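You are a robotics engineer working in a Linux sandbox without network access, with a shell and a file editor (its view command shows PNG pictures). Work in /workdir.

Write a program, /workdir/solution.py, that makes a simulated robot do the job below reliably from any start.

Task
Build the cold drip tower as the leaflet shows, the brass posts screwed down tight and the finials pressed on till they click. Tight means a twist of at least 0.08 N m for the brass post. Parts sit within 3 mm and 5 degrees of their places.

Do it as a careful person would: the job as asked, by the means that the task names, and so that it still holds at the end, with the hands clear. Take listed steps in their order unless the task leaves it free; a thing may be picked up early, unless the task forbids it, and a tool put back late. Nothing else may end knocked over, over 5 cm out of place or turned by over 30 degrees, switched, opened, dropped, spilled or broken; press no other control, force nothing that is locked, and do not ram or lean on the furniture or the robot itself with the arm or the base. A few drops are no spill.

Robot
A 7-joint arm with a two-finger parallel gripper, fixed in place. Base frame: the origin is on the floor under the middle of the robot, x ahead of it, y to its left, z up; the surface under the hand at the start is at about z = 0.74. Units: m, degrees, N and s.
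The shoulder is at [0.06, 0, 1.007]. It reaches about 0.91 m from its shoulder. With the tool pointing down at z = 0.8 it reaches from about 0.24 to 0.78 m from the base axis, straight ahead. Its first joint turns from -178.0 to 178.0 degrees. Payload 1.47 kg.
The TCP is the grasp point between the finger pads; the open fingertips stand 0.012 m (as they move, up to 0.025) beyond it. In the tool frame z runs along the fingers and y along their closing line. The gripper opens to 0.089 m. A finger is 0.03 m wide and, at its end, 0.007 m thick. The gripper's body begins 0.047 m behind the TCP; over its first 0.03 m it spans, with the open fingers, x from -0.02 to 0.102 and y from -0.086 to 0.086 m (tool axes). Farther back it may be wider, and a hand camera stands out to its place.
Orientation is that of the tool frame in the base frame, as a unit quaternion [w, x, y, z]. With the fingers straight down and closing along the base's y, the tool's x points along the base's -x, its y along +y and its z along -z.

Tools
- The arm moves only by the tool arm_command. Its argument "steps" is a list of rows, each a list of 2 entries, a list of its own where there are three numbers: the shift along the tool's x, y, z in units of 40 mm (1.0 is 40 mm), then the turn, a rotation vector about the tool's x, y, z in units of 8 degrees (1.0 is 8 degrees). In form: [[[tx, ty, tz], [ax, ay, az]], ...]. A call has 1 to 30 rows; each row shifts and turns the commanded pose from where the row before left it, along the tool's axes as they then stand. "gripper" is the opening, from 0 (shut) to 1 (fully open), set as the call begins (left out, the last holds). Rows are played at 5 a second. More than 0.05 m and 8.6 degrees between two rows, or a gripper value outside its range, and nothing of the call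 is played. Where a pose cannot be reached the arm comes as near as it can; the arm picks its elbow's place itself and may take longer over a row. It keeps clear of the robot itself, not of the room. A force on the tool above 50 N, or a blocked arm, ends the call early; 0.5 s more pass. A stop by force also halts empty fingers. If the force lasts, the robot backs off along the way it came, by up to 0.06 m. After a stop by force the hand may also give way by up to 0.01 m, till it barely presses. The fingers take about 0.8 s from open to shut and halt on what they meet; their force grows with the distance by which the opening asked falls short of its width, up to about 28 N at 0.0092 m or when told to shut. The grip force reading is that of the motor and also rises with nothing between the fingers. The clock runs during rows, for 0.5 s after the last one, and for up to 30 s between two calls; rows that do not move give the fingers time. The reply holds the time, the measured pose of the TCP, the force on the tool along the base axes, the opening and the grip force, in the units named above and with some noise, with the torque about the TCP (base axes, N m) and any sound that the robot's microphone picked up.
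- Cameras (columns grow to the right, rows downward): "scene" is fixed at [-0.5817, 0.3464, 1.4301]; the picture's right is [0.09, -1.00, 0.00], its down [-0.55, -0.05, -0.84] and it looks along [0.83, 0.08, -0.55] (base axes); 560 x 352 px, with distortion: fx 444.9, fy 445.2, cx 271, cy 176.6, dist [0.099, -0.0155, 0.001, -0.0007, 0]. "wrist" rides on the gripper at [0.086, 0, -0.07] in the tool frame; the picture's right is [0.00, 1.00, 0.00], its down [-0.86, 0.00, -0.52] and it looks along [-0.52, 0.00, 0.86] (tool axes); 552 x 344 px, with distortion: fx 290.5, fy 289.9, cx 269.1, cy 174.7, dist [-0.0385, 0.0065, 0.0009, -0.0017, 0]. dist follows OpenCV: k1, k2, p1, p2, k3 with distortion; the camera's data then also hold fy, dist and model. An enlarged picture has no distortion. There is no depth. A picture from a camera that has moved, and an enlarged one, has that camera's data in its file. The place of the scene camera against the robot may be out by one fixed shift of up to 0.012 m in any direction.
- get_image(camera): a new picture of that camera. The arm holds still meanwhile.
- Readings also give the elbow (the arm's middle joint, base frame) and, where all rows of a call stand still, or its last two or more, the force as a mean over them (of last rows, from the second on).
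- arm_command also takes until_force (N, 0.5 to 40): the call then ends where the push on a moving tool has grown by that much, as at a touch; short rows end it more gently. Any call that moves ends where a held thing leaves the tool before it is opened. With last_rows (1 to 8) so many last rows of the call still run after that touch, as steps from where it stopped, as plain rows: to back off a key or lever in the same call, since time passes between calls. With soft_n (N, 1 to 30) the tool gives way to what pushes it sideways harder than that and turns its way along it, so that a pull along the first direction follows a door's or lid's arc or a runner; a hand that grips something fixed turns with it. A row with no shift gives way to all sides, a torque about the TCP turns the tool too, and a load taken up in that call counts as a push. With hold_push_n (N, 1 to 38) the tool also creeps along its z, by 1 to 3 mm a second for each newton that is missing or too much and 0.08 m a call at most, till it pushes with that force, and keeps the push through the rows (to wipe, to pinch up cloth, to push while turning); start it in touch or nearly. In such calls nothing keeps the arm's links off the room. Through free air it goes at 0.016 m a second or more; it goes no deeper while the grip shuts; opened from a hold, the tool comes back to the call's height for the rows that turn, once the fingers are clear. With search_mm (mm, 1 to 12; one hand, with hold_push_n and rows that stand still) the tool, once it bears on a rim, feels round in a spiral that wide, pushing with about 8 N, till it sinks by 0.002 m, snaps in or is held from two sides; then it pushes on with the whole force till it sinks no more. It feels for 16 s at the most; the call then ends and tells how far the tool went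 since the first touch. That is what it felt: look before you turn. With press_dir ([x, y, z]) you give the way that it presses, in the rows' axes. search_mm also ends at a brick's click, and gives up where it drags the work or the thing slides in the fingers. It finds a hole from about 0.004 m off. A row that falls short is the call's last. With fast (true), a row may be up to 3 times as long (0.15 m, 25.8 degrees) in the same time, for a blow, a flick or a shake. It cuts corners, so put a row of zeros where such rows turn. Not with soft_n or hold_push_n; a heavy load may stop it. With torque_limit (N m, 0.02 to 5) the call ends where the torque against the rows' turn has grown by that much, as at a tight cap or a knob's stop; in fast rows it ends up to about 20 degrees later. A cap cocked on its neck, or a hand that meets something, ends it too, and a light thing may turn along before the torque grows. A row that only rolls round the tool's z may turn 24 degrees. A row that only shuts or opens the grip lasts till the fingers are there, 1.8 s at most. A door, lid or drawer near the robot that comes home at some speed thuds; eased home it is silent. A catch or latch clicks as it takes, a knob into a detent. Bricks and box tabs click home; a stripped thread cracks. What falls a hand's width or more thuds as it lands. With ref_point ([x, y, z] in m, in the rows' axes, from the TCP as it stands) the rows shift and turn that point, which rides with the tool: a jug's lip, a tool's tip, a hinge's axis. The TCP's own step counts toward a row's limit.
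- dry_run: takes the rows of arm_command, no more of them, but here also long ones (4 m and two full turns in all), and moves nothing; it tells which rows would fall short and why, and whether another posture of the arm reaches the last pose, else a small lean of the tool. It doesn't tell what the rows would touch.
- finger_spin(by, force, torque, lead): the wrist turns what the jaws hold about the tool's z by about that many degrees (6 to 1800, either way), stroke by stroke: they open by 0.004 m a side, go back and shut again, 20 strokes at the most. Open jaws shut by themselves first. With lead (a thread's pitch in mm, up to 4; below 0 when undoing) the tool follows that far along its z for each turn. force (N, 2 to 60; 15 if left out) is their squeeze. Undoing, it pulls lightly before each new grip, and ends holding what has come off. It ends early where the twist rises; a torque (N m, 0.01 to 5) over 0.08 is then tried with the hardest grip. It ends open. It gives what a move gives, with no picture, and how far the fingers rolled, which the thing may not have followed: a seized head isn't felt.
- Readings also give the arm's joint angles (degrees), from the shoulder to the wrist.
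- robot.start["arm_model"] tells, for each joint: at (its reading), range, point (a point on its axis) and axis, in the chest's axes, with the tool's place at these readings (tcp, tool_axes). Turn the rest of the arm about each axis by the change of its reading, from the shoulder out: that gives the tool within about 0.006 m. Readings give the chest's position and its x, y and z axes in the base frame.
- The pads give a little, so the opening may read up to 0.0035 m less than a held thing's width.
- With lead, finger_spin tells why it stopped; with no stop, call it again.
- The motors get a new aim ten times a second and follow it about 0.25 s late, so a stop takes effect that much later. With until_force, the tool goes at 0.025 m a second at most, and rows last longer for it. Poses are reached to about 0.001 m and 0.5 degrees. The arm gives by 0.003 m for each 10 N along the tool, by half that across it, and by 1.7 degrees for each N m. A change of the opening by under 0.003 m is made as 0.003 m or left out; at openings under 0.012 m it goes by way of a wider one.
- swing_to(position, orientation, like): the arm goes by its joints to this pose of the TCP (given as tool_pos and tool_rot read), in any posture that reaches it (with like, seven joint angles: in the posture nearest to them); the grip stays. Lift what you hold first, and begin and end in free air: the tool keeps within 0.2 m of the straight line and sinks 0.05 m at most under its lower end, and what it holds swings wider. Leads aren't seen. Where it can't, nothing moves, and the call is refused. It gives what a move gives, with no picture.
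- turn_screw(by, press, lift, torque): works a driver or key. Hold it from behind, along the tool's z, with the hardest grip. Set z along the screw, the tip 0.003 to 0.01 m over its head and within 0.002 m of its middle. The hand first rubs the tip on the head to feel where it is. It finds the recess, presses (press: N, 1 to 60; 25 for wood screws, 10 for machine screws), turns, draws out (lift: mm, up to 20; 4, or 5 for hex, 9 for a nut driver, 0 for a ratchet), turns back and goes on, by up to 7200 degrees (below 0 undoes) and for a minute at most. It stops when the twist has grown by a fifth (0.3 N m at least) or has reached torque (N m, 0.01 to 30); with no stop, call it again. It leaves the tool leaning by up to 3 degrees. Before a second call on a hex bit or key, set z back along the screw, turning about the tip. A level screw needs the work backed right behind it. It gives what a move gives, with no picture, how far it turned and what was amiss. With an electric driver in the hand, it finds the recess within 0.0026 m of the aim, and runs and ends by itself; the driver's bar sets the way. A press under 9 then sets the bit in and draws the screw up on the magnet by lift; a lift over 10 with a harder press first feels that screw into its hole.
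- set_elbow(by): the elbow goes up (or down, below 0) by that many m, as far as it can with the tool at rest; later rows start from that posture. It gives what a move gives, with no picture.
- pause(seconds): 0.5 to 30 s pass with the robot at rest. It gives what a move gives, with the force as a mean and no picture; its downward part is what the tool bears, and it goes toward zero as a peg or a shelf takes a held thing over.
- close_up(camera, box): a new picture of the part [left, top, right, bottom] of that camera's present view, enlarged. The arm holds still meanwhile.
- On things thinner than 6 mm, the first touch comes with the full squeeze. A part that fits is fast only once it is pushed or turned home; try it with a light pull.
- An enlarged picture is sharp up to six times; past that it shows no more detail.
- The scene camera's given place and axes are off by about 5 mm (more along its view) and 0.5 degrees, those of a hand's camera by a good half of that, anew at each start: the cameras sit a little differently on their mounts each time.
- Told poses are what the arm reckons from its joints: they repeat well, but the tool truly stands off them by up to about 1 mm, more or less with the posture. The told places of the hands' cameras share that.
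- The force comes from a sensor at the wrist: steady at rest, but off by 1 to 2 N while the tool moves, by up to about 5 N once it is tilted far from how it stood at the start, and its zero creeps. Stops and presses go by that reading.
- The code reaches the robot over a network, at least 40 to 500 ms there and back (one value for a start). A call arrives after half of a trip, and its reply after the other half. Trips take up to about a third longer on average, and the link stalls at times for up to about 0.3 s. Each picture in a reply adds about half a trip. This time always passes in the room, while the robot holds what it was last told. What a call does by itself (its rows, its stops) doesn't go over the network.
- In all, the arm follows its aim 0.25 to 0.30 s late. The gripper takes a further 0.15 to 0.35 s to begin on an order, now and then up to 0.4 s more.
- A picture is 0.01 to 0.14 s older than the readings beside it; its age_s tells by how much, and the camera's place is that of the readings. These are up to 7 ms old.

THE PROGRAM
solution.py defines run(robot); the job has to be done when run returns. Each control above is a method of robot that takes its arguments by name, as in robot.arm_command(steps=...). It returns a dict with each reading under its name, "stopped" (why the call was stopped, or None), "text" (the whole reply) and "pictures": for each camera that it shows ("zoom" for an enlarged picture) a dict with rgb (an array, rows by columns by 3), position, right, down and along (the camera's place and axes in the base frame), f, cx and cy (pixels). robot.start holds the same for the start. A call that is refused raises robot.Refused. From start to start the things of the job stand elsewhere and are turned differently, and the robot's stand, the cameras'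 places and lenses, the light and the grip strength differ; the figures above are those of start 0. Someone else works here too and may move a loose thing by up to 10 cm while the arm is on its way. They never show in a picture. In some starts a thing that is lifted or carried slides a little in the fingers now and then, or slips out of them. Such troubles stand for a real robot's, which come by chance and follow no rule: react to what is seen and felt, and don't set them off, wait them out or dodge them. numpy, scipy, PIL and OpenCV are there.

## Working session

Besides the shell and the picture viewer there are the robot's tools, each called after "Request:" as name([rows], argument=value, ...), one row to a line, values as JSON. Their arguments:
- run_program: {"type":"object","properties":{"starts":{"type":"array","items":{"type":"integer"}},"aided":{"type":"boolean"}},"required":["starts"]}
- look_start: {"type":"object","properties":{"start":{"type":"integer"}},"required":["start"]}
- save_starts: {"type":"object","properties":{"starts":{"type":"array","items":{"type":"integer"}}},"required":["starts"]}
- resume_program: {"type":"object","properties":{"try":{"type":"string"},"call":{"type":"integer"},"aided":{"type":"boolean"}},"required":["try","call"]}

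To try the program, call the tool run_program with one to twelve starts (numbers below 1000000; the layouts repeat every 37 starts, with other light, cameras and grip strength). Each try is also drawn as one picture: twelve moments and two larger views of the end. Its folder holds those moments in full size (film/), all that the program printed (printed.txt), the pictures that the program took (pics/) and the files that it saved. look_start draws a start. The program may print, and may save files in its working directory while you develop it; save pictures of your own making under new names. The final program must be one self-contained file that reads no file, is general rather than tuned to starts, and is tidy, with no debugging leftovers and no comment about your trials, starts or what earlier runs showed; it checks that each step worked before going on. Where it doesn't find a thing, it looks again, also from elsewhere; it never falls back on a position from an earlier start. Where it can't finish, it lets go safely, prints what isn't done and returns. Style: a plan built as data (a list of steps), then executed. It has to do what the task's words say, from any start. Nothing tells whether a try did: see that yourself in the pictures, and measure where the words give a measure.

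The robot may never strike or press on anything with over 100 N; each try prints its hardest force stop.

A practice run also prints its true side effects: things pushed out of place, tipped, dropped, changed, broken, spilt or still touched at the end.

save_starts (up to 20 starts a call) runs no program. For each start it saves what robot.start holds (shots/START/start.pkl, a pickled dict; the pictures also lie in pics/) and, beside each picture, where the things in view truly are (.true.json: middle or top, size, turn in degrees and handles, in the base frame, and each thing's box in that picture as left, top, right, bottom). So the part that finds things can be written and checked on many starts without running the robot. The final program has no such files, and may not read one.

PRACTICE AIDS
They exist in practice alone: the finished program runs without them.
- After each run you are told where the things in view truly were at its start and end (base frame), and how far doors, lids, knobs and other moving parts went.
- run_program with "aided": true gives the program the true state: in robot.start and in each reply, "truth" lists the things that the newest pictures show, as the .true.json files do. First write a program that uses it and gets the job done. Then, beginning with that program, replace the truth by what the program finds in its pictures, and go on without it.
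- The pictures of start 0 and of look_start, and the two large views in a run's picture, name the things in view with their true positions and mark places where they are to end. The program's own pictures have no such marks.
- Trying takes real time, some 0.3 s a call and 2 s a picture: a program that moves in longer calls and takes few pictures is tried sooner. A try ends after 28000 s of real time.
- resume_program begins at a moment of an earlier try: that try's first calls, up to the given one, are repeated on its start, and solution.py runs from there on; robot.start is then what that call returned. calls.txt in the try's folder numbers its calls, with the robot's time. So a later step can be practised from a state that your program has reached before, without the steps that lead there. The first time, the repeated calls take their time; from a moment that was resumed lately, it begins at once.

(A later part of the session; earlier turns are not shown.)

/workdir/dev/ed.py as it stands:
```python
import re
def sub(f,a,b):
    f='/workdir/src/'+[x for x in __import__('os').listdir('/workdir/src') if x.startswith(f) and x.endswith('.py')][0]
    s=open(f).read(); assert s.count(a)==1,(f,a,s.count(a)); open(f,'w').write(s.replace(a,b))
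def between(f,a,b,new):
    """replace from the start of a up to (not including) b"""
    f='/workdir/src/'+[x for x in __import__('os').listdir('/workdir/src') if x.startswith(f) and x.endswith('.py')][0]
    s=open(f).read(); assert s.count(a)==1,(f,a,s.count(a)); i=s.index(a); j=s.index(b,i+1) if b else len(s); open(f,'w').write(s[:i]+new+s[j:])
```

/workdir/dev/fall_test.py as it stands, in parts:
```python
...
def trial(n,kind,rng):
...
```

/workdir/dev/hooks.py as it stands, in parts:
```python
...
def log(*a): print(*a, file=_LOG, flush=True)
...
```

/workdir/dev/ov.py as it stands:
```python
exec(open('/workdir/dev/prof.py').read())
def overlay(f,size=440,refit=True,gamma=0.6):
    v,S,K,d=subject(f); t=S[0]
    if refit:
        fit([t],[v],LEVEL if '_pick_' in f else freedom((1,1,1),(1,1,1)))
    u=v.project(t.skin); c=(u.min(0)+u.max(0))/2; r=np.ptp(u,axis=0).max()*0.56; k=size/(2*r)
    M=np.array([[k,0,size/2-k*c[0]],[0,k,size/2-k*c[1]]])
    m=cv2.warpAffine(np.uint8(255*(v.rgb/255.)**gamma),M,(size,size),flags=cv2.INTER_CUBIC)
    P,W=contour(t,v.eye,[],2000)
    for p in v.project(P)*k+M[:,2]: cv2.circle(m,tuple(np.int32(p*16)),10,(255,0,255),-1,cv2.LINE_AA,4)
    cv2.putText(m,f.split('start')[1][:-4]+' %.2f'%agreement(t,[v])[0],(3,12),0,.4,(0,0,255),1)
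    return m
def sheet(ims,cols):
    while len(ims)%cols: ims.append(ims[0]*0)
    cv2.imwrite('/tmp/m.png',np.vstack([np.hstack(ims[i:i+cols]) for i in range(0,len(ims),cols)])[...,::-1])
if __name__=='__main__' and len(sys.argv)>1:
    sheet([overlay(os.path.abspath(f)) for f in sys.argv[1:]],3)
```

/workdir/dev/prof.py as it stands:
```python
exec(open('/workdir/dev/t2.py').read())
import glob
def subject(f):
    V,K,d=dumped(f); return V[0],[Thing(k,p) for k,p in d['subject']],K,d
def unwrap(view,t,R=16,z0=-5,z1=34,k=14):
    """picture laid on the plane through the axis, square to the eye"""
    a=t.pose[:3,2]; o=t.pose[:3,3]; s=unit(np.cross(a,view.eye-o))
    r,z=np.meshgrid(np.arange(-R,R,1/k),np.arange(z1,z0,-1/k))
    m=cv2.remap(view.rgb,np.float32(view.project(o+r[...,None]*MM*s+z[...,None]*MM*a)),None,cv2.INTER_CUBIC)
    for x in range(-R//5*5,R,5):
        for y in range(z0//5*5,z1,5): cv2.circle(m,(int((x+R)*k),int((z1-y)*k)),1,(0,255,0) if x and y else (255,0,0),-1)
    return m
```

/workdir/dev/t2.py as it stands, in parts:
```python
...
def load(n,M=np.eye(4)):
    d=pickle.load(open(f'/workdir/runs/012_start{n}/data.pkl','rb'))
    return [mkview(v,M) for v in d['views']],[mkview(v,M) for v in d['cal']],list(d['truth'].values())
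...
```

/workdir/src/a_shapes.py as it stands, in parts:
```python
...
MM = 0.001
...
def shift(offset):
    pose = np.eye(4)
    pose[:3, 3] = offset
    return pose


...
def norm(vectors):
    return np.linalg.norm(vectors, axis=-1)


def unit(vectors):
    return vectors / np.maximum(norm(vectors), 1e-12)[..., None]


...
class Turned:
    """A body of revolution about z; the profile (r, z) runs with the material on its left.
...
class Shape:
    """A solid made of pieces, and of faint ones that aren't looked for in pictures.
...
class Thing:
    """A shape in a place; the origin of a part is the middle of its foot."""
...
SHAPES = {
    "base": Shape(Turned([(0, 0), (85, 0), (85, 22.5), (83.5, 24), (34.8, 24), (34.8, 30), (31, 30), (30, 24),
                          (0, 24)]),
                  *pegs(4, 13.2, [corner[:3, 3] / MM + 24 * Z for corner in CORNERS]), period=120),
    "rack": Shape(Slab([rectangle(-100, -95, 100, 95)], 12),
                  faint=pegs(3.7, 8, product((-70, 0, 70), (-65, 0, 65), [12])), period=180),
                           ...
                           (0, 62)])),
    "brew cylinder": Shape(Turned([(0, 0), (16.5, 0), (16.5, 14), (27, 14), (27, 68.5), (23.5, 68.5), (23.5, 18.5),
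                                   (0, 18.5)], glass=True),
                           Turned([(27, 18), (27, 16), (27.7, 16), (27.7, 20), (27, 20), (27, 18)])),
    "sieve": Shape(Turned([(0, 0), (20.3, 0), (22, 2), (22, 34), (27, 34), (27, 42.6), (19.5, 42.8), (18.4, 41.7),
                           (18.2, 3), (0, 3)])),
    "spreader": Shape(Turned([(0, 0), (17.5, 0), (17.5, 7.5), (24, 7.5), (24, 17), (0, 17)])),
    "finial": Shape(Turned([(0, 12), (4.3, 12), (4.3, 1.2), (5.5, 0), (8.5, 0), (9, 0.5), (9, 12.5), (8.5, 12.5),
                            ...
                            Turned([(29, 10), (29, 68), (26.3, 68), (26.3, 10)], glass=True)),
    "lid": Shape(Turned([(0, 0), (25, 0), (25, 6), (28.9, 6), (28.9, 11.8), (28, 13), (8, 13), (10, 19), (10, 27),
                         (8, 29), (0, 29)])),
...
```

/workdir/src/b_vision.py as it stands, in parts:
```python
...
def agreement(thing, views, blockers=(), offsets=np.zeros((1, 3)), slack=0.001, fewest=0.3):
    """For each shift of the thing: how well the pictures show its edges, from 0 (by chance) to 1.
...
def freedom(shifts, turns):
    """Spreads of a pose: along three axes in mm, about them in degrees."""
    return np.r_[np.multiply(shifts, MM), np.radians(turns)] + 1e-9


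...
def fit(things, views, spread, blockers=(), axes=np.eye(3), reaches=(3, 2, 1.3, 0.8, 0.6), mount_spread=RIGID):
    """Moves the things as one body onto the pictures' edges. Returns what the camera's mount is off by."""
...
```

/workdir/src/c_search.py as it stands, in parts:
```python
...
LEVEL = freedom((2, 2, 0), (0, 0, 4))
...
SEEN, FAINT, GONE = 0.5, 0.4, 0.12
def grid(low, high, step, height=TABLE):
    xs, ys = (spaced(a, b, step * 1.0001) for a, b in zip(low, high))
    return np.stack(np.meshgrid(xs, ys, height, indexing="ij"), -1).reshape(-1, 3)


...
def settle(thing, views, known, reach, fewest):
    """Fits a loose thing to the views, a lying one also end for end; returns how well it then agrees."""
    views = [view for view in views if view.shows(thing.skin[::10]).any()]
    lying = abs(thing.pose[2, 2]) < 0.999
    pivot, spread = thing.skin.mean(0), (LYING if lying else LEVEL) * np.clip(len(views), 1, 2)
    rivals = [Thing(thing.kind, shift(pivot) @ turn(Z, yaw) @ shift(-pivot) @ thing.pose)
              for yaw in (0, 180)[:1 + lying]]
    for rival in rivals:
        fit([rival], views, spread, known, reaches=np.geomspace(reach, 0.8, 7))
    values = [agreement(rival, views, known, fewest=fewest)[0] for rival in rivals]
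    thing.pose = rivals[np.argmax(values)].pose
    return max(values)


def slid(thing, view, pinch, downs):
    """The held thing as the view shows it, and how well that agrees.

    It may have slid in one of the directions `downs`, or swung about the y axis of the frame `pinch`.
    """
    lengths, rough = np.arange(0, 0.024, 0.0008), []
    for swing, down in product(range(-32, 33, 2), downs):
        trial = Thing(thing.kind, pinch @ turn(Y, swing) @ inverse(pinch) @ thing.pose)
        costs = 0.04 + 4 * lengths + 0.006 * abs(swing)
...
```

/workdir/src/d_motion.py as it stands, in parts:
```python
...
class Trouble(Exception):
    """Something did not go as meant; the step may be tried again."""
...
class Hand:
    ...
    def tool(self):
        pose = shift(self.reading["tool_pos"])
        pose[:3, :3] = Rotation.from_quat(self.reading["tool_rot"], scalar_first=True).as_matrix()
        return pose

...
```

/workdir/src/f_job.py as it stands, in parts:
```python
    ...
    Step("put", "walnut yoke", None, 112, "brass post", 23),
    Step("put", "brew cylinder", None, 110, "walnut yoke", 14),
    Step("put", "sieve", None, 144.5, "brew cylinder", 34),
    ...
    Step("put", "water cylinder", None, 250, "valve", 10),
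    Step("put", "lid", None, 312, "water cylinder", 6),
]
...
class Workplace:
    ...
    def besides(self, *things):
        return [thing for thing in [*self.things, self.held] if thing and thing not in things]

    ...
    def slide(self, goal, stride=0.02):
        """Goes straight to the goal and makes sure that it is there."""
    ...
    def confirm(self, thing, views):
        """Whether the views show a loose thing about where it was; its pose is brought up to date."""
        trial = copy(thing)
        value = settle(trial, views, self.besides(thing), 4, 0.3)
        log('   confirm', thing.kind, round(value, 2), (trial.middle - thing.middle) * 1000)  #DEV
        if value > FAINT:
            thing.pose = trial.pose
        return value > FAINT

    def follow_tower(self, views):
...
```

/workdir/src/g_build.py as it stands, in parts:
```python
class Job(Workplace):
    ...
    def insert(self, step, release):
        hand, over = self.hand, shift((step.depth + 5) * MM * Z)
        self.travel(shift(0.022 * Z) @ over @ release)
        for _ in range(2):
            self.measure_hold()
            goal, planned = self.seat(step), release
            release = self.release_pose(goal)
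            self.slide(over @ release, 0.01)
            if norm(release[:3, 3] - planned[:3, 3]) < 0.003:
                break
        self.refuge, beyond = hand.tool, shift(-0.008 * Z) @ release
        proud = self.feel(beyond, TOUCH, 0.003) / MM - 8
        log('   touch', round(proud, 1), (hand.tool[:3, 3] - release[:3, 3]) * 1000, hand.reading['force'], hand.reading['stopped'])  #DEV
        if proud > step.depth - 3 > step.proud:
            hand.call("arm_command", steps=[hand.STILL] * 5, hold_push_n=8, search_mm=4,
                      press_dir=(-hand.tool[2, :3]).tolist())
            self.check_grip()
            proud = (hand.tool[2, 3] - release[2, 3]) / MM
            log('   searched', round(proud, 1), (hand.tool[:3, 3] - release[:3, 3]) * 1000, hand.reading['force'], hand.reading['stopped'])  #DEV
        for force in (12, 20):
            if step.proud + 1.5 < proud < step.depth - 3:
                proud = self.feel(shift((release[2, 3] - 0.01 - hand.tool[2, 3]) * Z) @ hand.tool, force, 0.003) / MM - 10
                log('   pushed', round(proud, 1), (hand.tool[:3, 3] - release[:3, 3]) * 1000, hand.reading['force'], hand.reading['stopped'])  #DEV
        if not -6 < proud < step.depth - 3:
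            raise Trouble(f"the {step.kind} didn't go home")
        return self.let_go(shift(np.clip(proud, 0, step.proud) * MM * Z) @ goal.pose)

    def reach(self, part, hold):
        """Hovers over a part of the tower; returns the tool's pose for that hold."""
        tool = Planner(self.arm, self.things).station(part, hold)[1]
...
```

```bash
cd /workdir && cat dev/refit.py | head -60; cat > /tmp/t1.py <<'EOF'
import sys; sys.argv=sys.argv[:1]
exec(open('/workdir/dev/ov.py').read())
F=sorted(glob.glob('/workdir/runs/016_start*/v/*pick_brew*.pkl'))
sheet([overlay(f,600,False,1.0) for f in (F[0],F[2],F[4],F[5])],2)
EOF
python3 /tmp/t1.py
```

```text
import sys; ARGS=sys.argv[1:]; sys.argv=sys.argv[:1]
exec(open('/workdir/dev/ov.py').read())
def refit(kind,profiles,glass,files,its=5,reach=(1.5,1,0.8,0.6,0.6)):
    profiles=[np.array(p,float) for p in profiles]; first=np.vstack(profiles).copy()
    data=[]
    for f in files:
        v,S,K,d=subject(f)
        if agreement(S[0],[v])[0]>0.5: data.append((f,v,S[0],[k for k in K if norm(k.middle-S[0].middle)>0.005]))
    for it in range(its):
        SHAPES[kind]=Shape(*[Turned(p,glass=g) for p,g in zip(profiles,glass)])
        allv=np.vstack(profiles); n=len(allv); segs=[]; o=0
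        for p in profiles: segs+=[(o+i,o+i+1) for i in range(len(p)-1)]; o+=len(p)
        segs=np.array(segs); H=np.zeros((2*n,2*n)); g=np.zeros(2*n); ag=[]
        for f,v,t,K in data:
            sp=freedom((2,2,0.3),(0,0,0)) if '_pick_' in f and t.pose[2,2]>0.999 else freedom((1,1,1),(1,1,1))
            fit([t],[v],sp,K,reaches=(1.5,0.8)); ag.append(agreement(t,[v],K)[0])
            P,W=contour(t,v.eye,K,1500); s=v.shows(P); P,W=P[s],W[s]
            ac=unit(v.across(P,W)); px=v.project(P); size=v.pixel_size(t.middle); span=reach[it]*MM/size
            gap,clear=nearest_edges(v,px,ac,span)
            nrm=np.column_stack([ac,-(ac*(px-v.centre)).sum(1)/v.f]); pull=nrm@v.pose[:3,:3].T*(v.f/((P-v.eye)@v.pose[:3,2]))[:,None]*size
            gap=gap*size/MM; w=clear/(1+(2.5*gap/reach[it])**2)
            L=carry(inverse(t.pose),P)/MM; rz=np.column_stack([norm(L[:,:2]),L[:,2]]); pl=pull@t.pose[:3,:3]
            pr=np.column_stack([(pl[:,:2]*unit(L[:,:2])).sum(1),pl[:,2]])
            a,b=allv[segs[:,0]],allv[segs[:,1]]; fr=(((rz[:,None]-a)*(b-a)).sum(2)/((b-a)**2).sum(1)).clip(0,1)
            k=norm(rz[:,None]-a-fr[...,None]*(b-a)).argmin(1); r=np.arange(len(k)); fr=fr[r,k]
            J=np.zeros((len(k),n,2)); J[r,segs[k,0]]+=pr*(1-fr)[:,None]; J[r,segs[k,1]]+=pr*fr[:,None]; J=J.reshape(len(k),-1)
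            Q=np.hstack([pull,np.cross(P-t.middle,pull)])*sp/MM
            A=np.linalg.inv(Q.T*w@Q+0.3*np.eye(6)); B=J.T*w@Q
            H+=J.T*w@J-B@A@B.T; g+=J.T*w@gap-B@A@(Q.T*w@gap)
        pri=np.where((first==0),1e6,6).ravel()
        st=np.linalg.solve(H+np.diag(pri),g-pri*(allv-first).ravel()).reshape(-1,2); o=0
        for p in profiles: p+=st[o:o+len(p)]; o+=len(p)
        if it in(0,its-1): print(kind,len(data),'agree',round(np.mean(ag),3))
    info=np.diag(H).reshape(-1,2); o=0
    for p in profiles:
        print('  ',', '.join('(%.1f, %.1f)%s'%(*q,'' if info[o+i].max()>30 else '?') for i,q in enumerate(p))); o+=len(p)
def postp(s): return [(0,14),(4.5,14),(4.5,0),(8.4,0),(9,0.6),(9,s-0.6),(8.4,s),(4,s),(4,s+21),(2.5,s+23),(0,s+23)]
P={
 'brew cylinder':([[(0,0),(16.5,0),(16.5,14),(27,14),(27,68.5),(23,68.5),(23,18),(0,18)],[(27,18),(27,16),(28,16),(28,20),(27,20),(27,18)]],[1,0]),
 'lid':([[(0,0),(24.5,0),(24.5,6),(29,6),(29,12),(28,13),(8,13),(10,19),(10,27),(8,29),(0,29)]],[0]),
 'valve':([[(0,0),(1.5,0),(3,13),(8,13),(9,14),(9,30),(19,30),(19,38.2),(18.2,39),(6,39),(6,47.5),(4.5,49),(0,49)]],[0]),
 'sieve':([[(0,0),(20.5,0),(22,1.5),(22,34),(27,34),(27,43),(19.3,43),(18.3,42),(18.3,3),(0,3)]],[0]),
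 'spreader':([[(0,0),(17.5,0),(17.5,7.5),(24,7.5),(24,16),(23,17),(0,17)]],[0]),
 'flask':([[(0,0),(26.5,0),(28,1.5),(28,46),(19.7,62),(19.7,72),(17,72),(17,62),(0,62)]],[0]),
 'finial':([[(0,12),(4.3,12),(4.3,1.2),(5.5,0),(8.5,0),(9,0.5),(9,12.5),(8.5,12.6),(10.5,16.5),(10.5,22),(8,27),(3.5,29),(0,29)]],[0]),
 'brass post':([postp(88)],[0]),'black post':([postp(105)],[0]),
 'water cylinder':([[(7,5),(7,0),(29,0),(29,10),(7,10),(7,5)],[(29,10),(29,68),(26,68),(26,10)]],[0,1]),
}
for kind in ARGS or P:
    k=kind.replace(' ',''); fs=sorted(glob.glob(f'/workdir/runs/01[4-9]_start*/v/*_{k}.pkl'))
    refit(kind,*P[kind],fs[::len(fs)//40+1])
```

View /tmp/m.png

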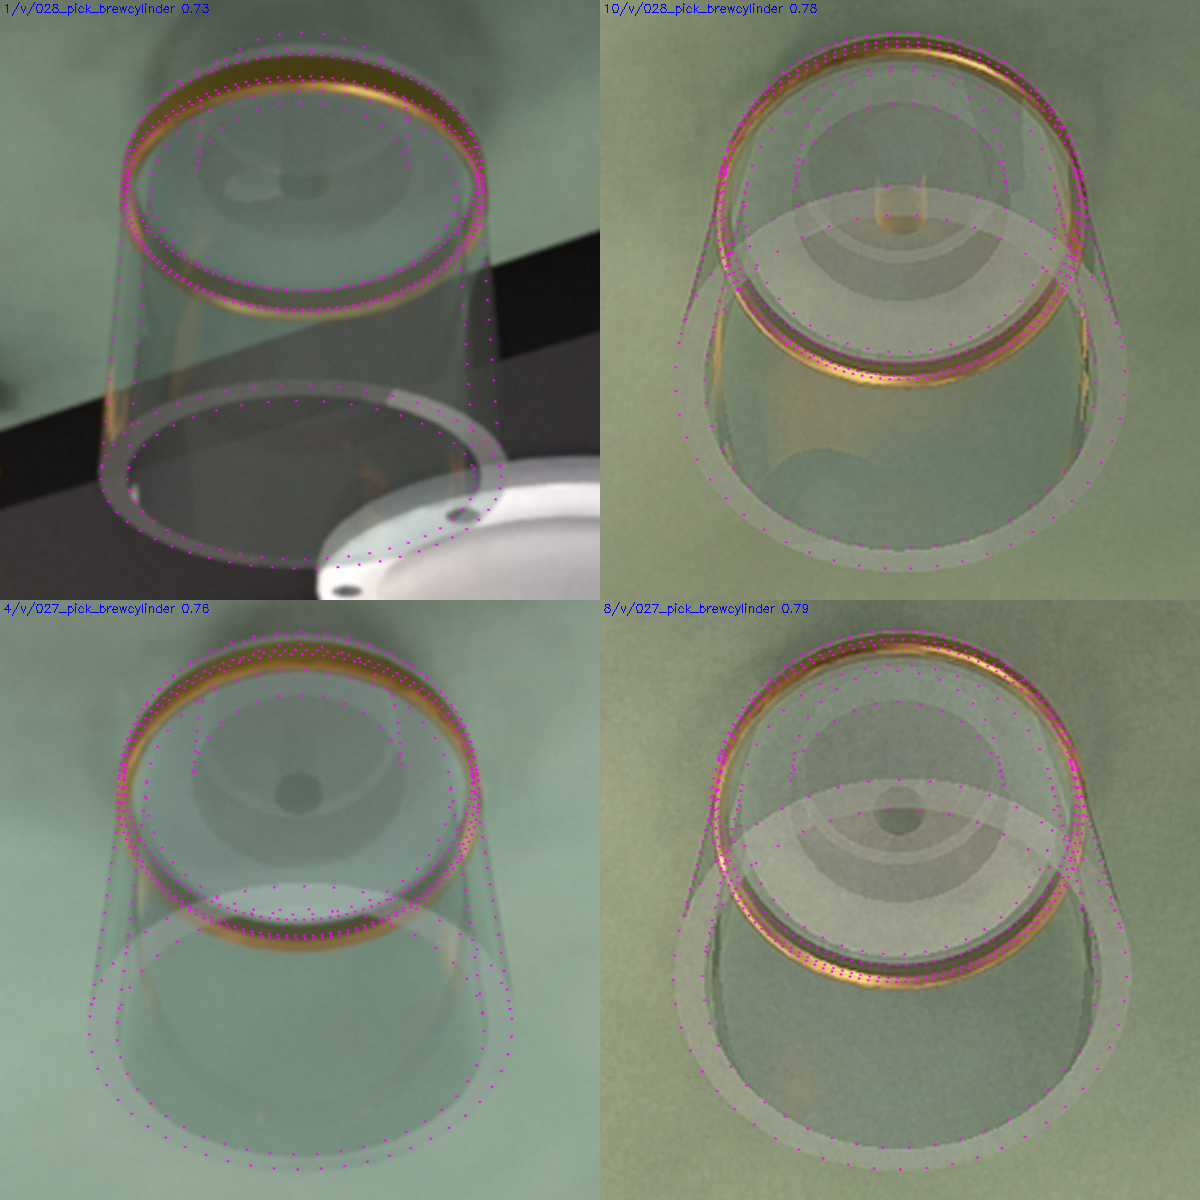

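```bash
cd /workdir && cat > /tmp/t1.py <<'EOF'
import sys; sys.argv=sys.argv[:1]
exec(open('/workdir/dev/ov.py').read())
D=[]
for f in sorted(glob.glob('/workdir/runs/01[456]_start*/v/*_brewcylinder.pkl')):
    if '_hand_' in f or '_seat_' in f: continue
    v,S,K,d=subject(f); t=S[0]
    k=[k for k in d['truth'] or [] if k['name']=='brew cylinder']
    if not k or norm(k[0]['centre']-t.middle)>0.006 or t.pose[2,2]<0.99: continue
    D.append((v,np.r_[k[0]['centre'][:2],0.74 if '_pick_' in f else 0.85],[q for q in K if norm(q.middle-t.middle)>0.005],k[0]))
print(len(D),D[0][3])
def ev(lo,hi,top,r,floor,inner=23.5,neck=14):
    SHAPES['brew cylinder']=Shape(Turned([(0,0),(16.5,0),(16.5,neck),(27,neck),(27,top),(inner,top),(inner,floor),(0,floor)],glass=True),Turned([(27,(lo+hi)/2),(27,lo),(r,lo),(r,hi),(27,hi),(27,(lo+hi)/2)]))
    A=[];E=[]
    for v,p,K,_ in D:
        t=Thing('brew cylinder',shift(p)); fit([t],[v],LEVEL,K,reaches=(2,1.3,0.8,0.6)); A.append(agreement(t,[v],K,slack=0.0005)[0])
        E.append((p-t.pose[:3,3])@unit((p-v.eye)*(X+Y))*1000)
    return round(np.mean(A),3),round(np.mean(E),2),round(np.std(E),2)
for a in [(16,20,68.5,27.7,18.5),(16,20,68,27.7,18.5),(17,22,68.5,27.7,18.5),(17,22,69.5,27.7,18.5),(18,22,69,27.7,18.5),(18,23,69,27.7,18.5),(18,23,70,27.7,18.5),(18,22,69,28.2,18.5),(18,22,69,27.7,17),(18,22,69,27.7,20),(18,22,68,27.7,18),(17,21,68,27.7,18),(19,23,70,27.7,20),(20,24,70,27.7,20)]:
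    print(a,ev(*a),flush=True)
EOF
python3 /tmp/t1.py
```

```text
30 {'name': 'brew cylinder', 'centre': [0.412, 0.129, 0.774], 'size': [0.054, 0.054, 0.069], 'yaw': 85.0, 'tilt': 0, 'foot_top_z': [0.74, 0.809]}
(16, 20, 68.5, 27.7, 18.5) (np.float64(0.723), np.float64(-0.21), np.float64(0.41))
(16, 20, 68, 27.7, 18.5) (np.float64(0.715), np.float64(-0.28), np.float64(0.4))
(17, 22, 68.5, 27.7, 18.5) (np.float64(0.742), np.float64(-0.4), np.float64(0.43))
(17, 22, 69.5, 27.7, 18.5) (np.float64(0.733), np.float64(-0.26), np.float64(0.37))
(18, 22, 69, 27.7, 18.5) (np.float64(0.744), np.float64(-0.33), np.float64(0.42))
(18, 23, 69, 27.7, 18.5) (np.float64(0.752), np.float64(-0.21), np.float64(0.46))
(18, 23, 70, 27.7, 18.5) (np.float64(0.722), np.float64(-0.13), np.float64(0.29))
(18, 22, 69, 28.2, 18.5) (np.float64(0.733), np.float64(-0.31), np.float64(0.32))
(18, 22, 69, 27.7, 17) (np.float64(0.735), np.float64(-0.31), np.float64(0.4))
(18, 22, 69, 27.7, 20) (np.float64(0.742), np.float64(-0.25), np.float64(0.42))
(18, 22, 68, 27.7, 18) (np.float64(0.726), np.float64(-0.39), np.float64(0.34))
(17, 21, 68, 27.7, 18) (np.float64(0.723), np.float64(-0.39), np.float64(0.32))
(19, 23, 70, 27.7, 20) (np.float64(0.725), np.float64(-0.04), np.float64(0.34))
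(20, 24, 70, 27.7, 20) (np.float64(0.735), np.float64(0.16), np.float64(0.35))
```

```bash
cd /workdir && python3 - <<'EOF'
s=open('/tmp/t1.py').read()
s=s[:s.index('def ev')]+'''D=D[::2]
def ev(lo,hi,top,r,floor,inner=23.5,neck=14):
    SHAPES['brew cylinder']=Shape(Turned([(0,0),(16.5,0),(16.5,neck),(27,neck),(27,top),(inner,top),(inner,floor),(0,floor)],glass=True),Turned([(27,(lo+hi)/2),(27,lo),(r,lo),(r,hi),(27,hi),(27,(lo+hi)/2)]))
    out=[]
    for off in (-2.5,0,2.5):
        A=[];E=[]
        for v,p,K,_ in D:
            a=unit((p-v.eye)*(X+Y))
            t=Thing('brew cylinder',shift(p+off*MM*a)); settle(t,[v],K,4,0.3); A.append(agreement(t,[v],K,slack=0.0005)[0])
            E.append((p-t.pose[:3,3])@a*1000)
        out.append('%.3f %5.2f %.2f'%(np.mean(A),np.mean(E),np.std(E)))
    return ' | '.join(out)
for a in [(16,20,68.5,27.7,18.5),(18,23,69,27.7,18.5),(18,23,69,27.5,19),(18,24,69,27.7,19),(19,24,69,27.7,19),(19,23,69,27.7,19),(18,23,69,27.7,19,23),(18,23,69,27.7,19,24),(18,23,69,27.7,19,23.5,15),(18,23,69,27.7,19,23.5,13),(18,23,69,27.7,17,23.5,14)]:
    print(a,ev(*a),flush=True)
'''
open('/tmp/t1.py','w').write(s)
EOF
python3 /tmp/t1.py
```

```text
30 {'name': 'brew cylinder', 'centre': [0.412, 0.129, 0.774], 'size': [0.054, 0.054, 0.069], 'yaw': 85.0, 'tilt': 0, 'foot_top_z': [0.74, 0.809]}
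(16, 20, 68.5, 27.7, 18.5) 0.694  0.67 0.57 | 0.753 -0.45 0.92 | 0.650 -1.93 0.54
(18, 23, 69, 27.7, 18.5) 0.722  0.79 0.44 | 0.763 -0.17 0.62 | 0.716 -0.78 0.51
(18, 23, 69, 27.5, 19) 0.726  0.77 0.41 | 0.767 -0.01 0.63 | 0.715 -0.75 0.45
(18, 24, 69, 27.7, 19) 0.728  0.85 0.54 | 0.765  0.08 0.63 | 0.702 -0.71 0.65
(19, 24, 69, 27.7, 19) 0.727  0.84 0.48 | 0.760  0.18 0.60 | 0.686 -0.67 0.59
(19, 23, 69, 27.7, 19) 0.719  0.86 0.42 | 0.759 -0.01 0.58 | 0.705 -0.83 0.40
(18, 23, 69, 27.7, 19, 23) 0.717  0.79 0.45 | 0.740 -0.15 0.61 | 0.679 -0.86 0.49
(18, 23, 69, 27.7, 19, 24) 0.704  0.91 0.38 | 0.765 -0.19 0.62 | 0.717 -0.88 0.50
(18, 23, 69, 27.7, 19, 23.5, 15) 0.731  0.74 0.48 | 0.766 -0.13 0.64 | 0.711 -0.83 0.55
(18, 23, 69, 27.7, 19, 23.5, 13) 0.722  0.77 0.46 | 0.759 -0.13 0.63 | 0.704 -0.77 0.51
(18, 23, 69, 27.7, 17, 23.5, 14) 0.712  0.83 0.43 | 0.755 -0.16 0.63 | 0.711 -0.83 0.48
```

```bash
cd /workdir && cat > /tmp/e1.py <<'EOF'
exec(open('/workdir/dev/ed.py').read())
sub('a','''(27, 68.5), (23.5, 68.5), (23.5, 18.5),
                                   (0, 18.5)], glass=True),
                           Turned([(27, 18), (27, 16), (27.7, 16), (27.7, 20), (27, 20), (27, 18)])),''','''(27, 69), (23.6, 69), (23.6, 19),
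                                   (0, 19)], glass=True),
                           Turned([(27, 20), (27, 18), (27.5, 18), (27.5, 23), (27, 23), (27, 20)])),''')
EOF
python3 /tmp/e1.py; cat > /tmp/t1.py <<'EOF'
import sys; sys.argv=sys.argv[:1]
exec(open('/workdir/dev/ov.py').read())
OFF=grid([-0.002]*2,[0.002]*2,0.00045,0)
def polish(t,views,K):
    t.pose=shift(OFF[agreement(t,views,K,OFF,0.0005).argmax()])@t.pose
    fit([t],views,LEVEL,K,reaches=(0.8,0.6))
for kind in ['brew cylinder','sieve','flask','water cylinder','black post','brass post','lid','spreader']:
    D=[]
    for f in sorted(glob.glob(f'/workdir/runs/01[56]_start*/v/*pick_{kind.replace(" ","")}.pkl'))[:14]:
        v,S,K,d=subject(f); t=S[0]
        k=[k for k in d['truth'] or [] if NAMES.get(k['name'],k['name'])==kind and norm(k['centre']-t.middle)<0.006]
        if not k or t.pose[2,2]<0.99: continue
        D.append((v,np.r_[k[0]['centre'][:2],t.pose[2,3]],[q for q in K if norm(q.middle-t.middle)>0.005]))
    out=[]
    for off in (-2.5,2.5):
        E=[]
        for v,p,K in D:
            a=unit((p-v.eye)*(X+Y))
            t=Thing(kind,shift(p+off*MM*a)); settle(t,[v],K,4,0.3); e=(p-t.pose[:3,3])@a*1000
            polish(t,[v],K); E.append([e,(p-t.pose[:3,3])@a*1000])
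        out.append('%s sd %s'%(np.mean(E,0).round(2),np.std(E,0).round(2)))
    print(kind,len(D),' | '.join(out),flush=True)
EOF
python3 /tmp/t1.py
```

```text
brew cylinder 14 [ 0.59 -0.7 ] sd [0.37 0.78] | [-1.05 -0.97] sd [0.64 1.09]
sieve 8 [-0.31 -0.81] sd [0.48 0.56] | [-0.68 -0.94] sd [0.47 0.64]
flask 14 [-0.26 -0.48] sd [1.   0.94] | [-0.55 -0.53] sd [0.95 0.95]
water cylinder 8 [ 0.07 -0.32] sd [0.92 1.12] | [-0.81 -0.49] sd [0.98 0.99]
black post 14 [ 0.06 -0.32] sd [0.6  0.45] | [-0.31 -0.31] sd [0.45 0.48]
brass post 10 [ 0.67 -0.12] sd [0.83 0.36] | [-0.15 -0.21] sd [0.4  0.44]
lid 10 [0.16 0.14] sd [0.63 0.88] | [-0.17  0.05] sd [0.54 0.75]
spreader 11 [ 0.05 -0.17] sd [0.81 0.78] | [-0.16 -0.19] sd [0.77 0.72]
```

```bash
cd /workdir && python3 - <<'EOF'
import pickle,glob
for f in glob.glob('/workdir/runs/016_start[24]/final.pkl'):
    d=pickle.load(open(f,'rb'))
    print([(k['name'][:6],k.get('foot_top_z'),k['size'][2] if 'size' in k else None) for k in d['truth']])
EOF
```

```text
[('black ', [0.864, 0.992], 0.128), ('black ', [0.864, 0.992], 0.128), ('black ', [0.864, 0.992], 0.128), ('walnut', [0.852, 0.864], 0.012), ('maple ', [0.969, 0.981], 0.012), ('amber ', [0.764, 0.836], 0.072), ('brew c', [0.849, 0.918], 0.069), ('steel ', [0.884, 0.927], 0.043), ('china ', [0.919, 0.936], 0.017), ('drip v', [0.951, 1.0], 0.049), ('water ', [0.99, 1.058], 0.068), ('walnut', [1.051, 1.08], 0.029), ('brass ', [0.764, 0.875], 0.111), ('brass ', [0.982, 1.011], 0.029), ('brass ', [0.764, 0.875], 0.111), ('brass ', [0.982, 1.011], 0.029)]
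[('black ', [0.864, 0.992], 0.128), ('black ', [0.864, 0.992], 0.128), ('black ', [0.864, 0.992], 0.128), ('walnut', [0.852, 0.864], 0.012), ('maple ', [0.969, 0.981], 0.012), ('amber ', [0.764, 0.836], 0.072), ('brew c', [0.849, 0.918], 0.069), ('steel ', [0.884, 0.927], 0.043), ('china ', [0.919, 0.936], 0.017), ('drip v', [0.951, 1.0], 0.049), ('water ', [0.99, 1.058], 0.068), ('walnut', [1.051, 1.08], 0.029), ('brass ', [0.764, 0.875], 0.111), ('brass ', [0.981, 1.011], 0.029), ('brass ', [0.764, 0.875], 0.111), ('brass ', [0.982, 1.011], 0.029)]
```

```bash
cd /workdir && cat > /tmp/e1.py <<'EOF'
exec(open('/workdir/dev/ed.py').read())
sub('a','(16.5, 14), (27, 14), (27, 69)','(16.5, 15), (27, 15), (27, 69)')
sub('a','(27, 42.6), (19.5, 42.8), (18.4, 41.7)','(27, 43), (19.5, 43), (18.4, 42)')
sub('a','(17.5, 7.5), (24, 7.5)','(17.5, 8), (24, 8)')
sub('a','(25, 6), (28.9, 6)','(25, 6.6), (28.9, 6.6)')
sub('f','None, 110, "walnut yoke", 14','None, 109, "walnut yoke", 15')
sub('f','144.5','144'); sub('f','179.5','179'); sub('f','None, 312, "water cylinder", 6','None, 311, "water cylinder", 7')
sub('c','''    values = [agreement(rival, views, known, fewest=fewest)[0] for rival in rivals]
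    thing.pose = rivals[np.argmax(values)].pose
    return max(values)
''','''    values = [agreement(rival, views, known, fewest=fewest)[0] for rival in rivals]
    thing.pose = rivals[np.argmax(values)].pose
    return max(values)


def sharpen(things, views, known):
    """Gets a fit that has caught on a neighbouring edge onto the right one, by trying all small level shifts."""
    offsets = grid([-0.002] * 2, [0.002] * 2, 0.00045, 0)
    values = sum(agreement(thing, views, known, offsets, 0.0005) for thing in things) - 10 * norm(offsets)
    for thing in things:
        thing.pose = shift(offsets[values.argmax()]) @ thing.pose
    fit(things, views, freedom((1, 1, 0), (0, 0, 0)), known, reaches=(0.8, 0.6))
''')
EOF
python3 /tmp/e1.py; sed -i 's/polish(t,\[v\],K)/sharpen([t],[v],K)/; s/,.flask.,.water cylinder.,.black post.,.brass post.//' /tmp/t1.py; python3 /tmp/t1.py
```

```text
brew cylinder 14 [ 0.59 -0.59] sd [0.41 0.74] | [-1.02 -0.85] sd [0.62 0.94]
sieve 8 [-0.27 -0.67] sd [0.39 0.58] | [-0.57 -0.59] sd [0.45 0.53]
lid 10 [0.15 0.04] sd [0.59 0.62] | [-0.1  -0.05] sd [0.55 0.57]
spreader 11 [ 0.1  -0.08] sd [0.85 0.77] | [-0.11 -0.1 ] sd [0.77 0.78]
```

```bash
cd /workdir && cat > /tmp/e1.py <<'EOF'
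exec(open('/workdir/dev/ed.py').read())
sub('f','''        if value > FAINT:
            thing.pose = trial.pose
''','''        if value > FAINT:
            thing.pose = trial.pose
            sharpen([thing], views, self.besides(thing))
''')
sub('g','        if proud > step.depth - 3 > step.proud:\n','        if missed := proud > step.depth - 3 > step.proud:\n')
sub('g','''            raise Trouble(f"the {step.kind} didn't go home")
''','''            raise Trouble(f"the {step.kind} didn't go home")
        if step.corner is None and not missed:
            self.slide(shift(proud * MM * Z) @ release)
            log('   centred', (hand.tool[:3, 3] - release[:3, 3]) * 1000, hand.reading['force'])  #DEV
''')
EOF
python3 /tmp/e1.py; grep -B7 -A12 "didn't go home" runs/016_start8/log.txt | cut -c1-150; echo; grep -B4 -A5 "another hold" runs/016_start1/log.txt | cut -c1-150; echo;  grep -B4 -A3 "met something" runs/016_start2/log.txt | cut -c1-150; grep -h "TROUBLE\|LOST" runs/016_start{1,2,4,8}/log.txt | cut -c1-150
```

```text
   gripped 0.0205 0.021 [0.2, 0.8, -0.9]
   carry 5 26.02
   in hand 0.49 [ 0.02 -0.69  0.12] [-0.   7.9  0.2]
      truth-est v/062_hand_finial [ 0.45 -0.02  0.34] tilt 2 7.8
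   seat [0.83 0.7  0.33] [-0.65  2.75  0.  ]
   touch 11.4 [-0.41  0.7  11.4 ] [-0.2, 0.7, -0.2] stopped in row 4: the force on the tool changed by as much as was asked; the commanded pose now li
   searched 11.4 [ 0.29 -0.2  11.4 ] [-0.3, 1.0, 5.7] None
TROUBLE the finial didn't go home
STEP put the finial at corner 2 t 1176.9 real 1336 calls 470
  way 6.63 to goal tilts [False, 83] 0.021
   carry 3 9.52
   in hand 0.41 [ 0.09 -0.68  0.05] [-0.   8.1  0.1]
      truth-est v/064_hand_finial [0.59 0.37 0.88] tilt 5 0.6
   seat [0.95 0.74 0.45] [0.05 0.45 0.  ]
   touch 1.7 [ 0.34 -0.73  1.69] [-0.3, 0.3, 2.5] stopped in row 8: the force on the tool changed by as much as was asked; the commanded pose now lies
   sighting finial 0.67 [0.57 0.05 2.21] 0.5
      truth-est v/066_check_finial [ 0.12  0.53 -0.71] tilt 0 0.5
STEP press the finial at corner 2 t 1193.8 real 1361 calls 481
   on finial 0.9
   HEARD snap arm_command

STEP put the brew cylinder t 667.1 real 903 calls 293
  way 3.45 to goal tilts [30, 30] 0.054
   confirm brew cylinder 0.73 [-1.77  0.85 -0.  ]
      truth-est v/028_pick_brewcylinder [ 2.8  -1.9  -0.25] tilt 0 0.0
TROUBLE the brew cylinder needs another hold
STEP put the brew cylinder t 675.3 real 909 calls 297
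  way 3.78 to goal tilts [30, 30] 0.054
   confirm brew cylinder 0.72 [ 0.04 -0.19  0.  ]
      truth-est v/029_pick_brewcylinder [ 2.77 -1.71 -0.25] tilt 0 0.0
   gripped 0.0536 0.054 [-0.4, 0.0, 0.2]
--
STEP put the finial at corner 1 t 937.0 real 1154 calls 433
  way 7.7 to goal tilts [12, 75] 0.021
   confirm finial 0.76 [ 1.01 -1.89 -0.29]
      truth-est v/057_pick_finial [ 0.22  0.06 -0.99] tilt 85 84.4
TROUBLE the finial needs another hold
STEP put the finial at corner 1 t 950.7 real 1166 calls 438
  way 7.76 to goal tilts [10, 75] 0.021
   confirm finial 0.75 [ 0.35 -0.15 -0.2 ]
      truth-est v/058_pick_finial [ 1.14 -0.05  0.73] tilt 85 85.5
   gripped 0.0204 0.021 [-0.5, -0.3, 0.7]

STEP put the spreader t 705.8 real 852 calls 286
  way 2.15 to goal tilts [0, 0] 0.048
   confirm spreader 0.99 [ 0.52  1.47 -0.  ]
      truth-est v/035_pick_spreader [ 0.76 -0.55 -0.5 ] tilt 0 0.0
TROUBLE the fingers met something on their way
STEP put the spreader t 720.0 real 861 calls 292
   tower 0.54 [-0.3   0.03 -0.  ] [ 0.   -0.   -0.02]
   confirm spreader 0.04 [-0.32 -1.38 -0.  ]
   LOST flask [ 0.32 -0.13  0.8 ] foot 0.025 inset 0.126 from tower 0.164 opening 0.0
TROUBLE the flask slipped out of the fingers
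TROUBLE the brew cylinder needs another hold
TROUBLE the finial needs another hold
   LOST lid [0.3  0.44 0.8 ] foot 0.044 inset 0.104 from tower 0.438 opening 0.0
TROUBLE the lid slipped out of the fingers
TROUBLE the fingers met something on their way
   LOST brew cylinder [ 0.43 -0.17  0.8 ] foot 0.025 inset 0.231 from tower 0.227 opening 0.0147
TROUBLE the brew cylinder slipped out of the fingers
TROUBLE the finial didn't go home
```

```bash
cd /workdir && for r in runs/016_start{1,2,4,8} runs/015_start{0,3,5,6,7,11}; do sed -n '/STEP put the finial at corner 1/,/STEP put the valve/p' $r/log.txt | awk '/way/{w=$0; sub(/.*tilts/,"",w)} /in hand/{h=$0} /truth-est.*hand/{t=$0; sub(/.*finial/,"",t)} /seat/{s=$0} /touch/{print w,h,t,s,$1,$2}' | sed 's/  */ /g; s/\[ /[/g'; done
```

```text
 [10, 75] 0.021 in hand 0.62 [-0.02 -0.06 0.13] [-0. 0.1 0. ] [0.32 -0.53 -0.2 ] tilt 1 0.5 seat [0.88 0.48 0. ] [0.79 -1.85 -0. ] touch 1.7
 [6, 90] 0.021 in hand 0.71 [0.03 -0.13 -0.17] [-0. -0.4 0. ] [-0.03 -0.71 0.49] tilt 0 0.5 seat [0.63 0.54 0.1 ] [0.9 -2.26 -0. ] touch 1.5
 [41, 45] 0.021 in hand 0.73 [-0.08 -0.02 -0.01] [-0. 0.1 -0. ] [0.41 105.59 -37.48] tilt 0 0.2 seat [0.92 0.84 0.82] [0.7 -1.05 -0. ] touch 1.8
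 [34, 45] 0.021 in hand 0.51 [0.05 -0.06 0.21] [-0. 0.2 0. ] [-17.3 157.6 -283.45] tilt 85 0.3 seat [0.84 0.64 0.36] [1.26 1.14 -0. ] touch 1.4
 [6, 90] 0.021 in hand 0.68 [0.03 0.01 -0.01] [0. -0.2 0. ] [1.33 1.43 1.52] tilt 1 0.2 seat [0.51 0.45 0.42] [0.55 0.09 -0. ] touch 0.3
 [10, 75] 0.021 in hand 0.84 [-0.11 -0.16 0.1 ] [-0. 0. -0.] [-0.37 -1.42 0.82] tilt 1 0.3 seat [0.76 0.54 0.53] [0.7 1.14 -0. ] touch 0.7
 [6, 75] 0.021 in hand 0.69 [0.22 0.07 0.14] [-0. 0.3 0.1] [-0.4 1.09 0.47] tilt 1 0.4 seat [0.66 0.52 0.45] [0.03 -1.56 0. ] touch 1.5
 [11, 90] 0.021 in hand 0.71 [0.03 0. -0. ] [-0. -0.1 -0. ] [-1.02 -0.1 -0.16] tilt 0 0.1 seat [0.55 0.46 0.28] [-0.7 -1.1 0. ] touch 2.1
 [12, 90] 0.021 in hand 0.69 [0.05 -0.12 -0.14] [0. -0.4 -0. ] [-93.55 -53.6 -37.26] tilt 0 0.4 seat [0.54 0.51 0.08] [-0.4 -0.31 0. ] touch 1.7
 [37, 45] 0.021 in hand 0.68 [-0.04 -0. -0.01] [0. 0. -0.] [-0.16 0.3 -0.15] tilt 0 0.2 seat [0.8 0.79 0.68] [0.88 -0.21 0. ] touch 2.6
 [10, 75] 0.021 in hand 0.49 [0.02 -0.69 0.12] [-0. 7.9 0.2] [0.45 -0.02 0.34] tilt 2 7.8 seat [0.83 0.7 0.33] [-0.65 2.75 0. ] touch 11.4
 [False, 83] 0.021 in hand 0.41 [0.09 -0.68 0.05] [-0. 8.1 0.1] [0.59 0.37 0.88] tilt 5 0.6 seat [0.95 0.74 0.45] [0.05 0.45 0. ] touch 1.7
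 [55, 30] 0.021 in hand 0.77 [-0.03 -0.04 -0.05] [-0.1 -0. 0. ] [-90.28 53.46 -37.72] tilt 0 0.4 seat [0.76 0.74 0.71] [0.45 0.06 0. ] touch 2.8
 [5, 90] 0.021 in hand [0.59 0.58] [([-0.3, 0.1, -0.2], [0.0, -0.1, 0.2]), ([0.4, 0.2, -1.3], [-0.0, -0.8, 0.1])] [-0.25 -0.89 -0.37] tilt 1 0.2 seat [0.67 0.28 0. ] [-0.72 1.58 -0. ] touch 1.9
 [6, 90] 0.021 in hand [0.64 0.59] [([0.1, 0.1, 0.2], [-0.0, 0.0, 0.2]), ([-0.4, 0.1, 0.9], [-0.0, 0.3, 0.4])] [103.92 28.06 -37.31] tilt 0 0.3 seat [0.57 0.51 0.45] [0.53 -0.35 -0. ] touch 1.5
 [21, 90] 0.021 in hand [0.61 0.59] [([-0.4, -0.0, -0.4], [-0.0, 0.4, -0.1]), ([-0.3, 0.0, -0.5], [0.0, 0.7, -0.4])] [-0.13 -0.64 -0.16] tilt 0 0.5 seat [0.68 0.54 0.4 ] [0.2 -0.18 -0. ] touch 2.3
 [0, 0] 0.021 in hand [0.74 0.62] [([0.3, 0.2, 0.2], [-0.1, 0.1, 0.0]), ([3.4, 0.1, 4.4], [-0.3, -25.8, -0.1])] [-76.34 274.7 -282.78] tilt 85 0.3 seat [0.82 0.71 0.68] [-0.68 0.13 -0. ] touch 1.3
 [53, 30] 0.021 in hand [0.63 0.6 ] [([-0.0, 0.3, 0.2], [-0.1, 0.4, 0.1]), ([-0.7, 0.5, 0.9], [-0.0, -1.0, 0.0])] [0.77 -1.28 -0.45] tilt 1 0.6 seat [0.77 0.65 0.57] [-0.62 1. -0. ] touch 1.5
 [40, 45] 0.021 in hand [0.82 0.81] [([-0.1, 0.1, -0.0], [0.0, 0.1, 0.0]), ([-1.0, 0.2, -0.7], [-0.0, 0.4, -0.0])] [-0.89 0.18 -7.15] tilt 6 0.3 seat [0.95 0.84 0.82] [0.49 0.18 0. ] touch 8.8
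 [False, 45] 0.021 in hand [0.76 0.73] [([-0.1, 0.0, -0.0], [-0.0, 0.0, -0.0]), ([0.6, -0.0, -0.9], [0.1, 11.1, 0.1])] [-0.8 0.71 -6.46] tilt 6 0.4 seat [0.9 0.87 0.77] [0.39 0.47 0. ] touch 9.0
 [21, 90] 0.021 in hand [0.6 0.52] [([-0.4, 0.1, -0.2], [0.0, 0.7, 0.1]), ([-2.7, 0.1, 3.7], [-0.0, 3.5, 0.3])] [0.04 -0.16 0.33] tilt 1 0.9 seat [0.68 0.63 0.57] [-0.49 0. -0. ] touch 1.7
 [9, 75] 0.021 in hand [0.54 0.53] [([-0.6, -0.1, -0.7], [0.0, -0.4, 0.1]), ([-0.5, -0.3, -1.0], [-0.1, 0.4, -0.2])] [-0.41 -0.46 0.97] tilt 1 0.5 seat [0.77 0.53 0.33] [0.57 1.36 -0. ] touch 0.4
 [3, 90] 0.021 in hand [0.65 0.58] [([-0.1, 0.1, -0.0], [0.0, -0.1, 0.2]), ([-1.6, 0.3, 2.5], [0.0, 0.4, -0.2])] [0.69 1.1 0.74] tilt 0 0.2 seat [0.58 0.46 0.43] [1.17 1.18 -0. ] touch 1.4
 [21, 90] 0.021 in hand [0.44 0.42] [([0.1, 0.1, 0.2], [-0.0, -0.0, 0.1]), ([0.7, 0.1, -0.8], [-0.0, -0.3, 0.2])] [-93.77 -49.86 -15.94] tilt 0 0.3 seat [0.6 0.33 0. ] [0.85 -0.38 -0. ] touch 1.3
 [38, 45] 0.021 in hand [0.71 0.61] [([-0.0, 0.2, 0.0], [0.1, 0.0, 0.1]), ([3.5, -0.3, -4.4], [-0.2, -0.3, -0.2])] [92.6 305.79 -283.38] tilt 85 0.1 seat [0.91 0.87 0.83] [-0.28 0.38 -0. ] touch 2.3
 [5, 90] 0.021 in hand [0.63 0.62] [([0.0, 0.4, -0.0], [0.0, 0.0, 0.4]), ([0.2, 0.6, -0.3], [0.0, 0.0, -0.1])] [-1.02 -0.27 -0.9 ] tilt 1 0.4 seat [0.68 0.45 0.14] [0.4 0.59 0. ] touch 2.2
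 [21, 90] 0.021 in hand [0.64 0.39] [([-0.3, 0.4, -0.1], [0.0, 0.0, 0.3]), ([-1.8, 0.3, 5.1], [0.1, -22.8, -0.2])] [0.1 0.13 0.06] tilt 1 0.3 seat [0.65 0.63 0.52] [-0.39 0.73 -0. ] touch 1.4
```

```bash
cd /workdir && for r in runs/016_start{1,2,4,8}; do sed -n '/STEP put the finial at corner 1/,/STEP put the valve/p' $r/log.txt | awk '/seat/{s=$0} /touch/{sub(/stopped.*/,""); print s,$0}' | sed 's/  */ /g; s/\[ /[/g'; done; python3 dev/mv.py 3 420 runs/016_start1/v/*seat_base.jpg runs/016_start8/v/06[35]_seat*.jpg 2>&1 | tail -1; ls runs/016_start1/v/*seat*.jpg | tail -8; cat dev/mv.py
```

```text
 seat [0.88 0.48 0. ] [0.79 -1.85 -0. ] touch 1.7 [-0.18 -0.66 1.66] [0.4, -0.9, 1.9] 
 seat [0.63 0.54 0.1 ] [0.9 -2.26 -0. ] touch 1.5 [0.19 0.03 1.49] [-0.3, -1.3, 2.9] 
 seat [0.92 0.84 0.82] [0.7 -1.05 -0. ] touch 1.8 [0.27 -0.3 1.82] [0.2, -0.3, 1.2] 
 seat [0.84 0.64 0.36] [1.26 1.14 -0. ] touch 1.4 [0.35 0.31 1.45] [-0.6, 0.9, 2.1] 
 seat [0.51 0.45 0.42] [0.55 0.09 -0. ] touch 0.3 [-0.12 0.11 0.34] [1.8, -1.7, 1.4] 
 seat [0.76 0.54 0.53] [0.7 1.14 -0. ] touch 0.7 [0.22 0.07 0.66] [-1.1, -0.2, 1.7] 
 seat [0.66 0.52 0.45] [0.03 -1.56 0. ] touch 1.5 [0.13 -0.29 1.53] [-1.4, 0.0, 1.4] 
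 seat [0.55 0.46 0.28] [-0.7 -1.1 0. ] touch 2.1 [0.17 0.6 2.07] [2.1, -6.2, 2.5] 
 seat [0.54 0.51 0.08] [-0.4 -0.31 0. ] touch 1.7 [-0.01 -0.35 1.7 ] [-1.4, -0.7, 1.3] 
 seat [0.8 0.79 0.68] [0.88 -0.21 0. ] touch 2.6 [0.05 0.44 2.59] [0.0, 0.9, 0.0] 
 seat [0.83 0.7 0.33] [-0.65 2.75 0. ] touch 11.4 [-0.41 0.7 11.4 ] [-0.2, 0.7, -0.2] 
 seat [0.95 0.74 0.45] [0.05 0.45 0. ] touch 1.7 [0.34 -0.73 1.69] [-0.3, 0.3, 2.5] 
 seat [0.76 0.74 0.71] [0.45 0.06 0. ] touch 2.8 [0.66 0.05 2.79] [-0.1, 0.7, 0.0] 
runs/016_start1/v/051_seat_base.jpg
runs/016_start1/v/055_seat_base.jpg
runs/016_start1/v/060_seat_base.jpg
runs/016_start1/v/065_seat_base.jpg
runs/016_start1/v/070_seat_base.jpg
runs/016_start1/v/077_seat_base.jpg
runs/016_start1/v/081_seat_base.jpg
runs/016_start1/v/086_seat_base.jpg
import sys,glob,cv2,numpy as np
# mv.py cols width files...
cols,w=int(sys.argv[1]),int(sys.argv[2]); fs=sys.argv[3:]; h=w*344//552
ims=[]
for f in fs:
    m=cv2.resize(cv2.imread(f),(w,h),interpolation=cv2.INTER_AREA); t=f.split('start')[-1].replace('/v/',':')[:-4]
    cv2.putText(m,t,(3,12),0,.4,(0,0,0),3); cv2.putText(m,t,(3,12),0,.4,(0,255,255),1); ims.append(m)
while len(ims)%cols: ims.append(ims[0]*0)
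cv2.imwrite('/tmp/m.png',np.vstack([np.hstack(ims[i:i+cols]) for i in range(0,len(ims),cols)]))
```

```bash
cd /workdir && python3 dev/mv.py 2 552 runs/016_start1/v/06[05]_seat_base.jpg runs/016_start8/v/063_seat*.jpg $(ls runs/016_start2/v/*seat_base.jpg | tail -5 | head -1)
```

```text
(no output)
```

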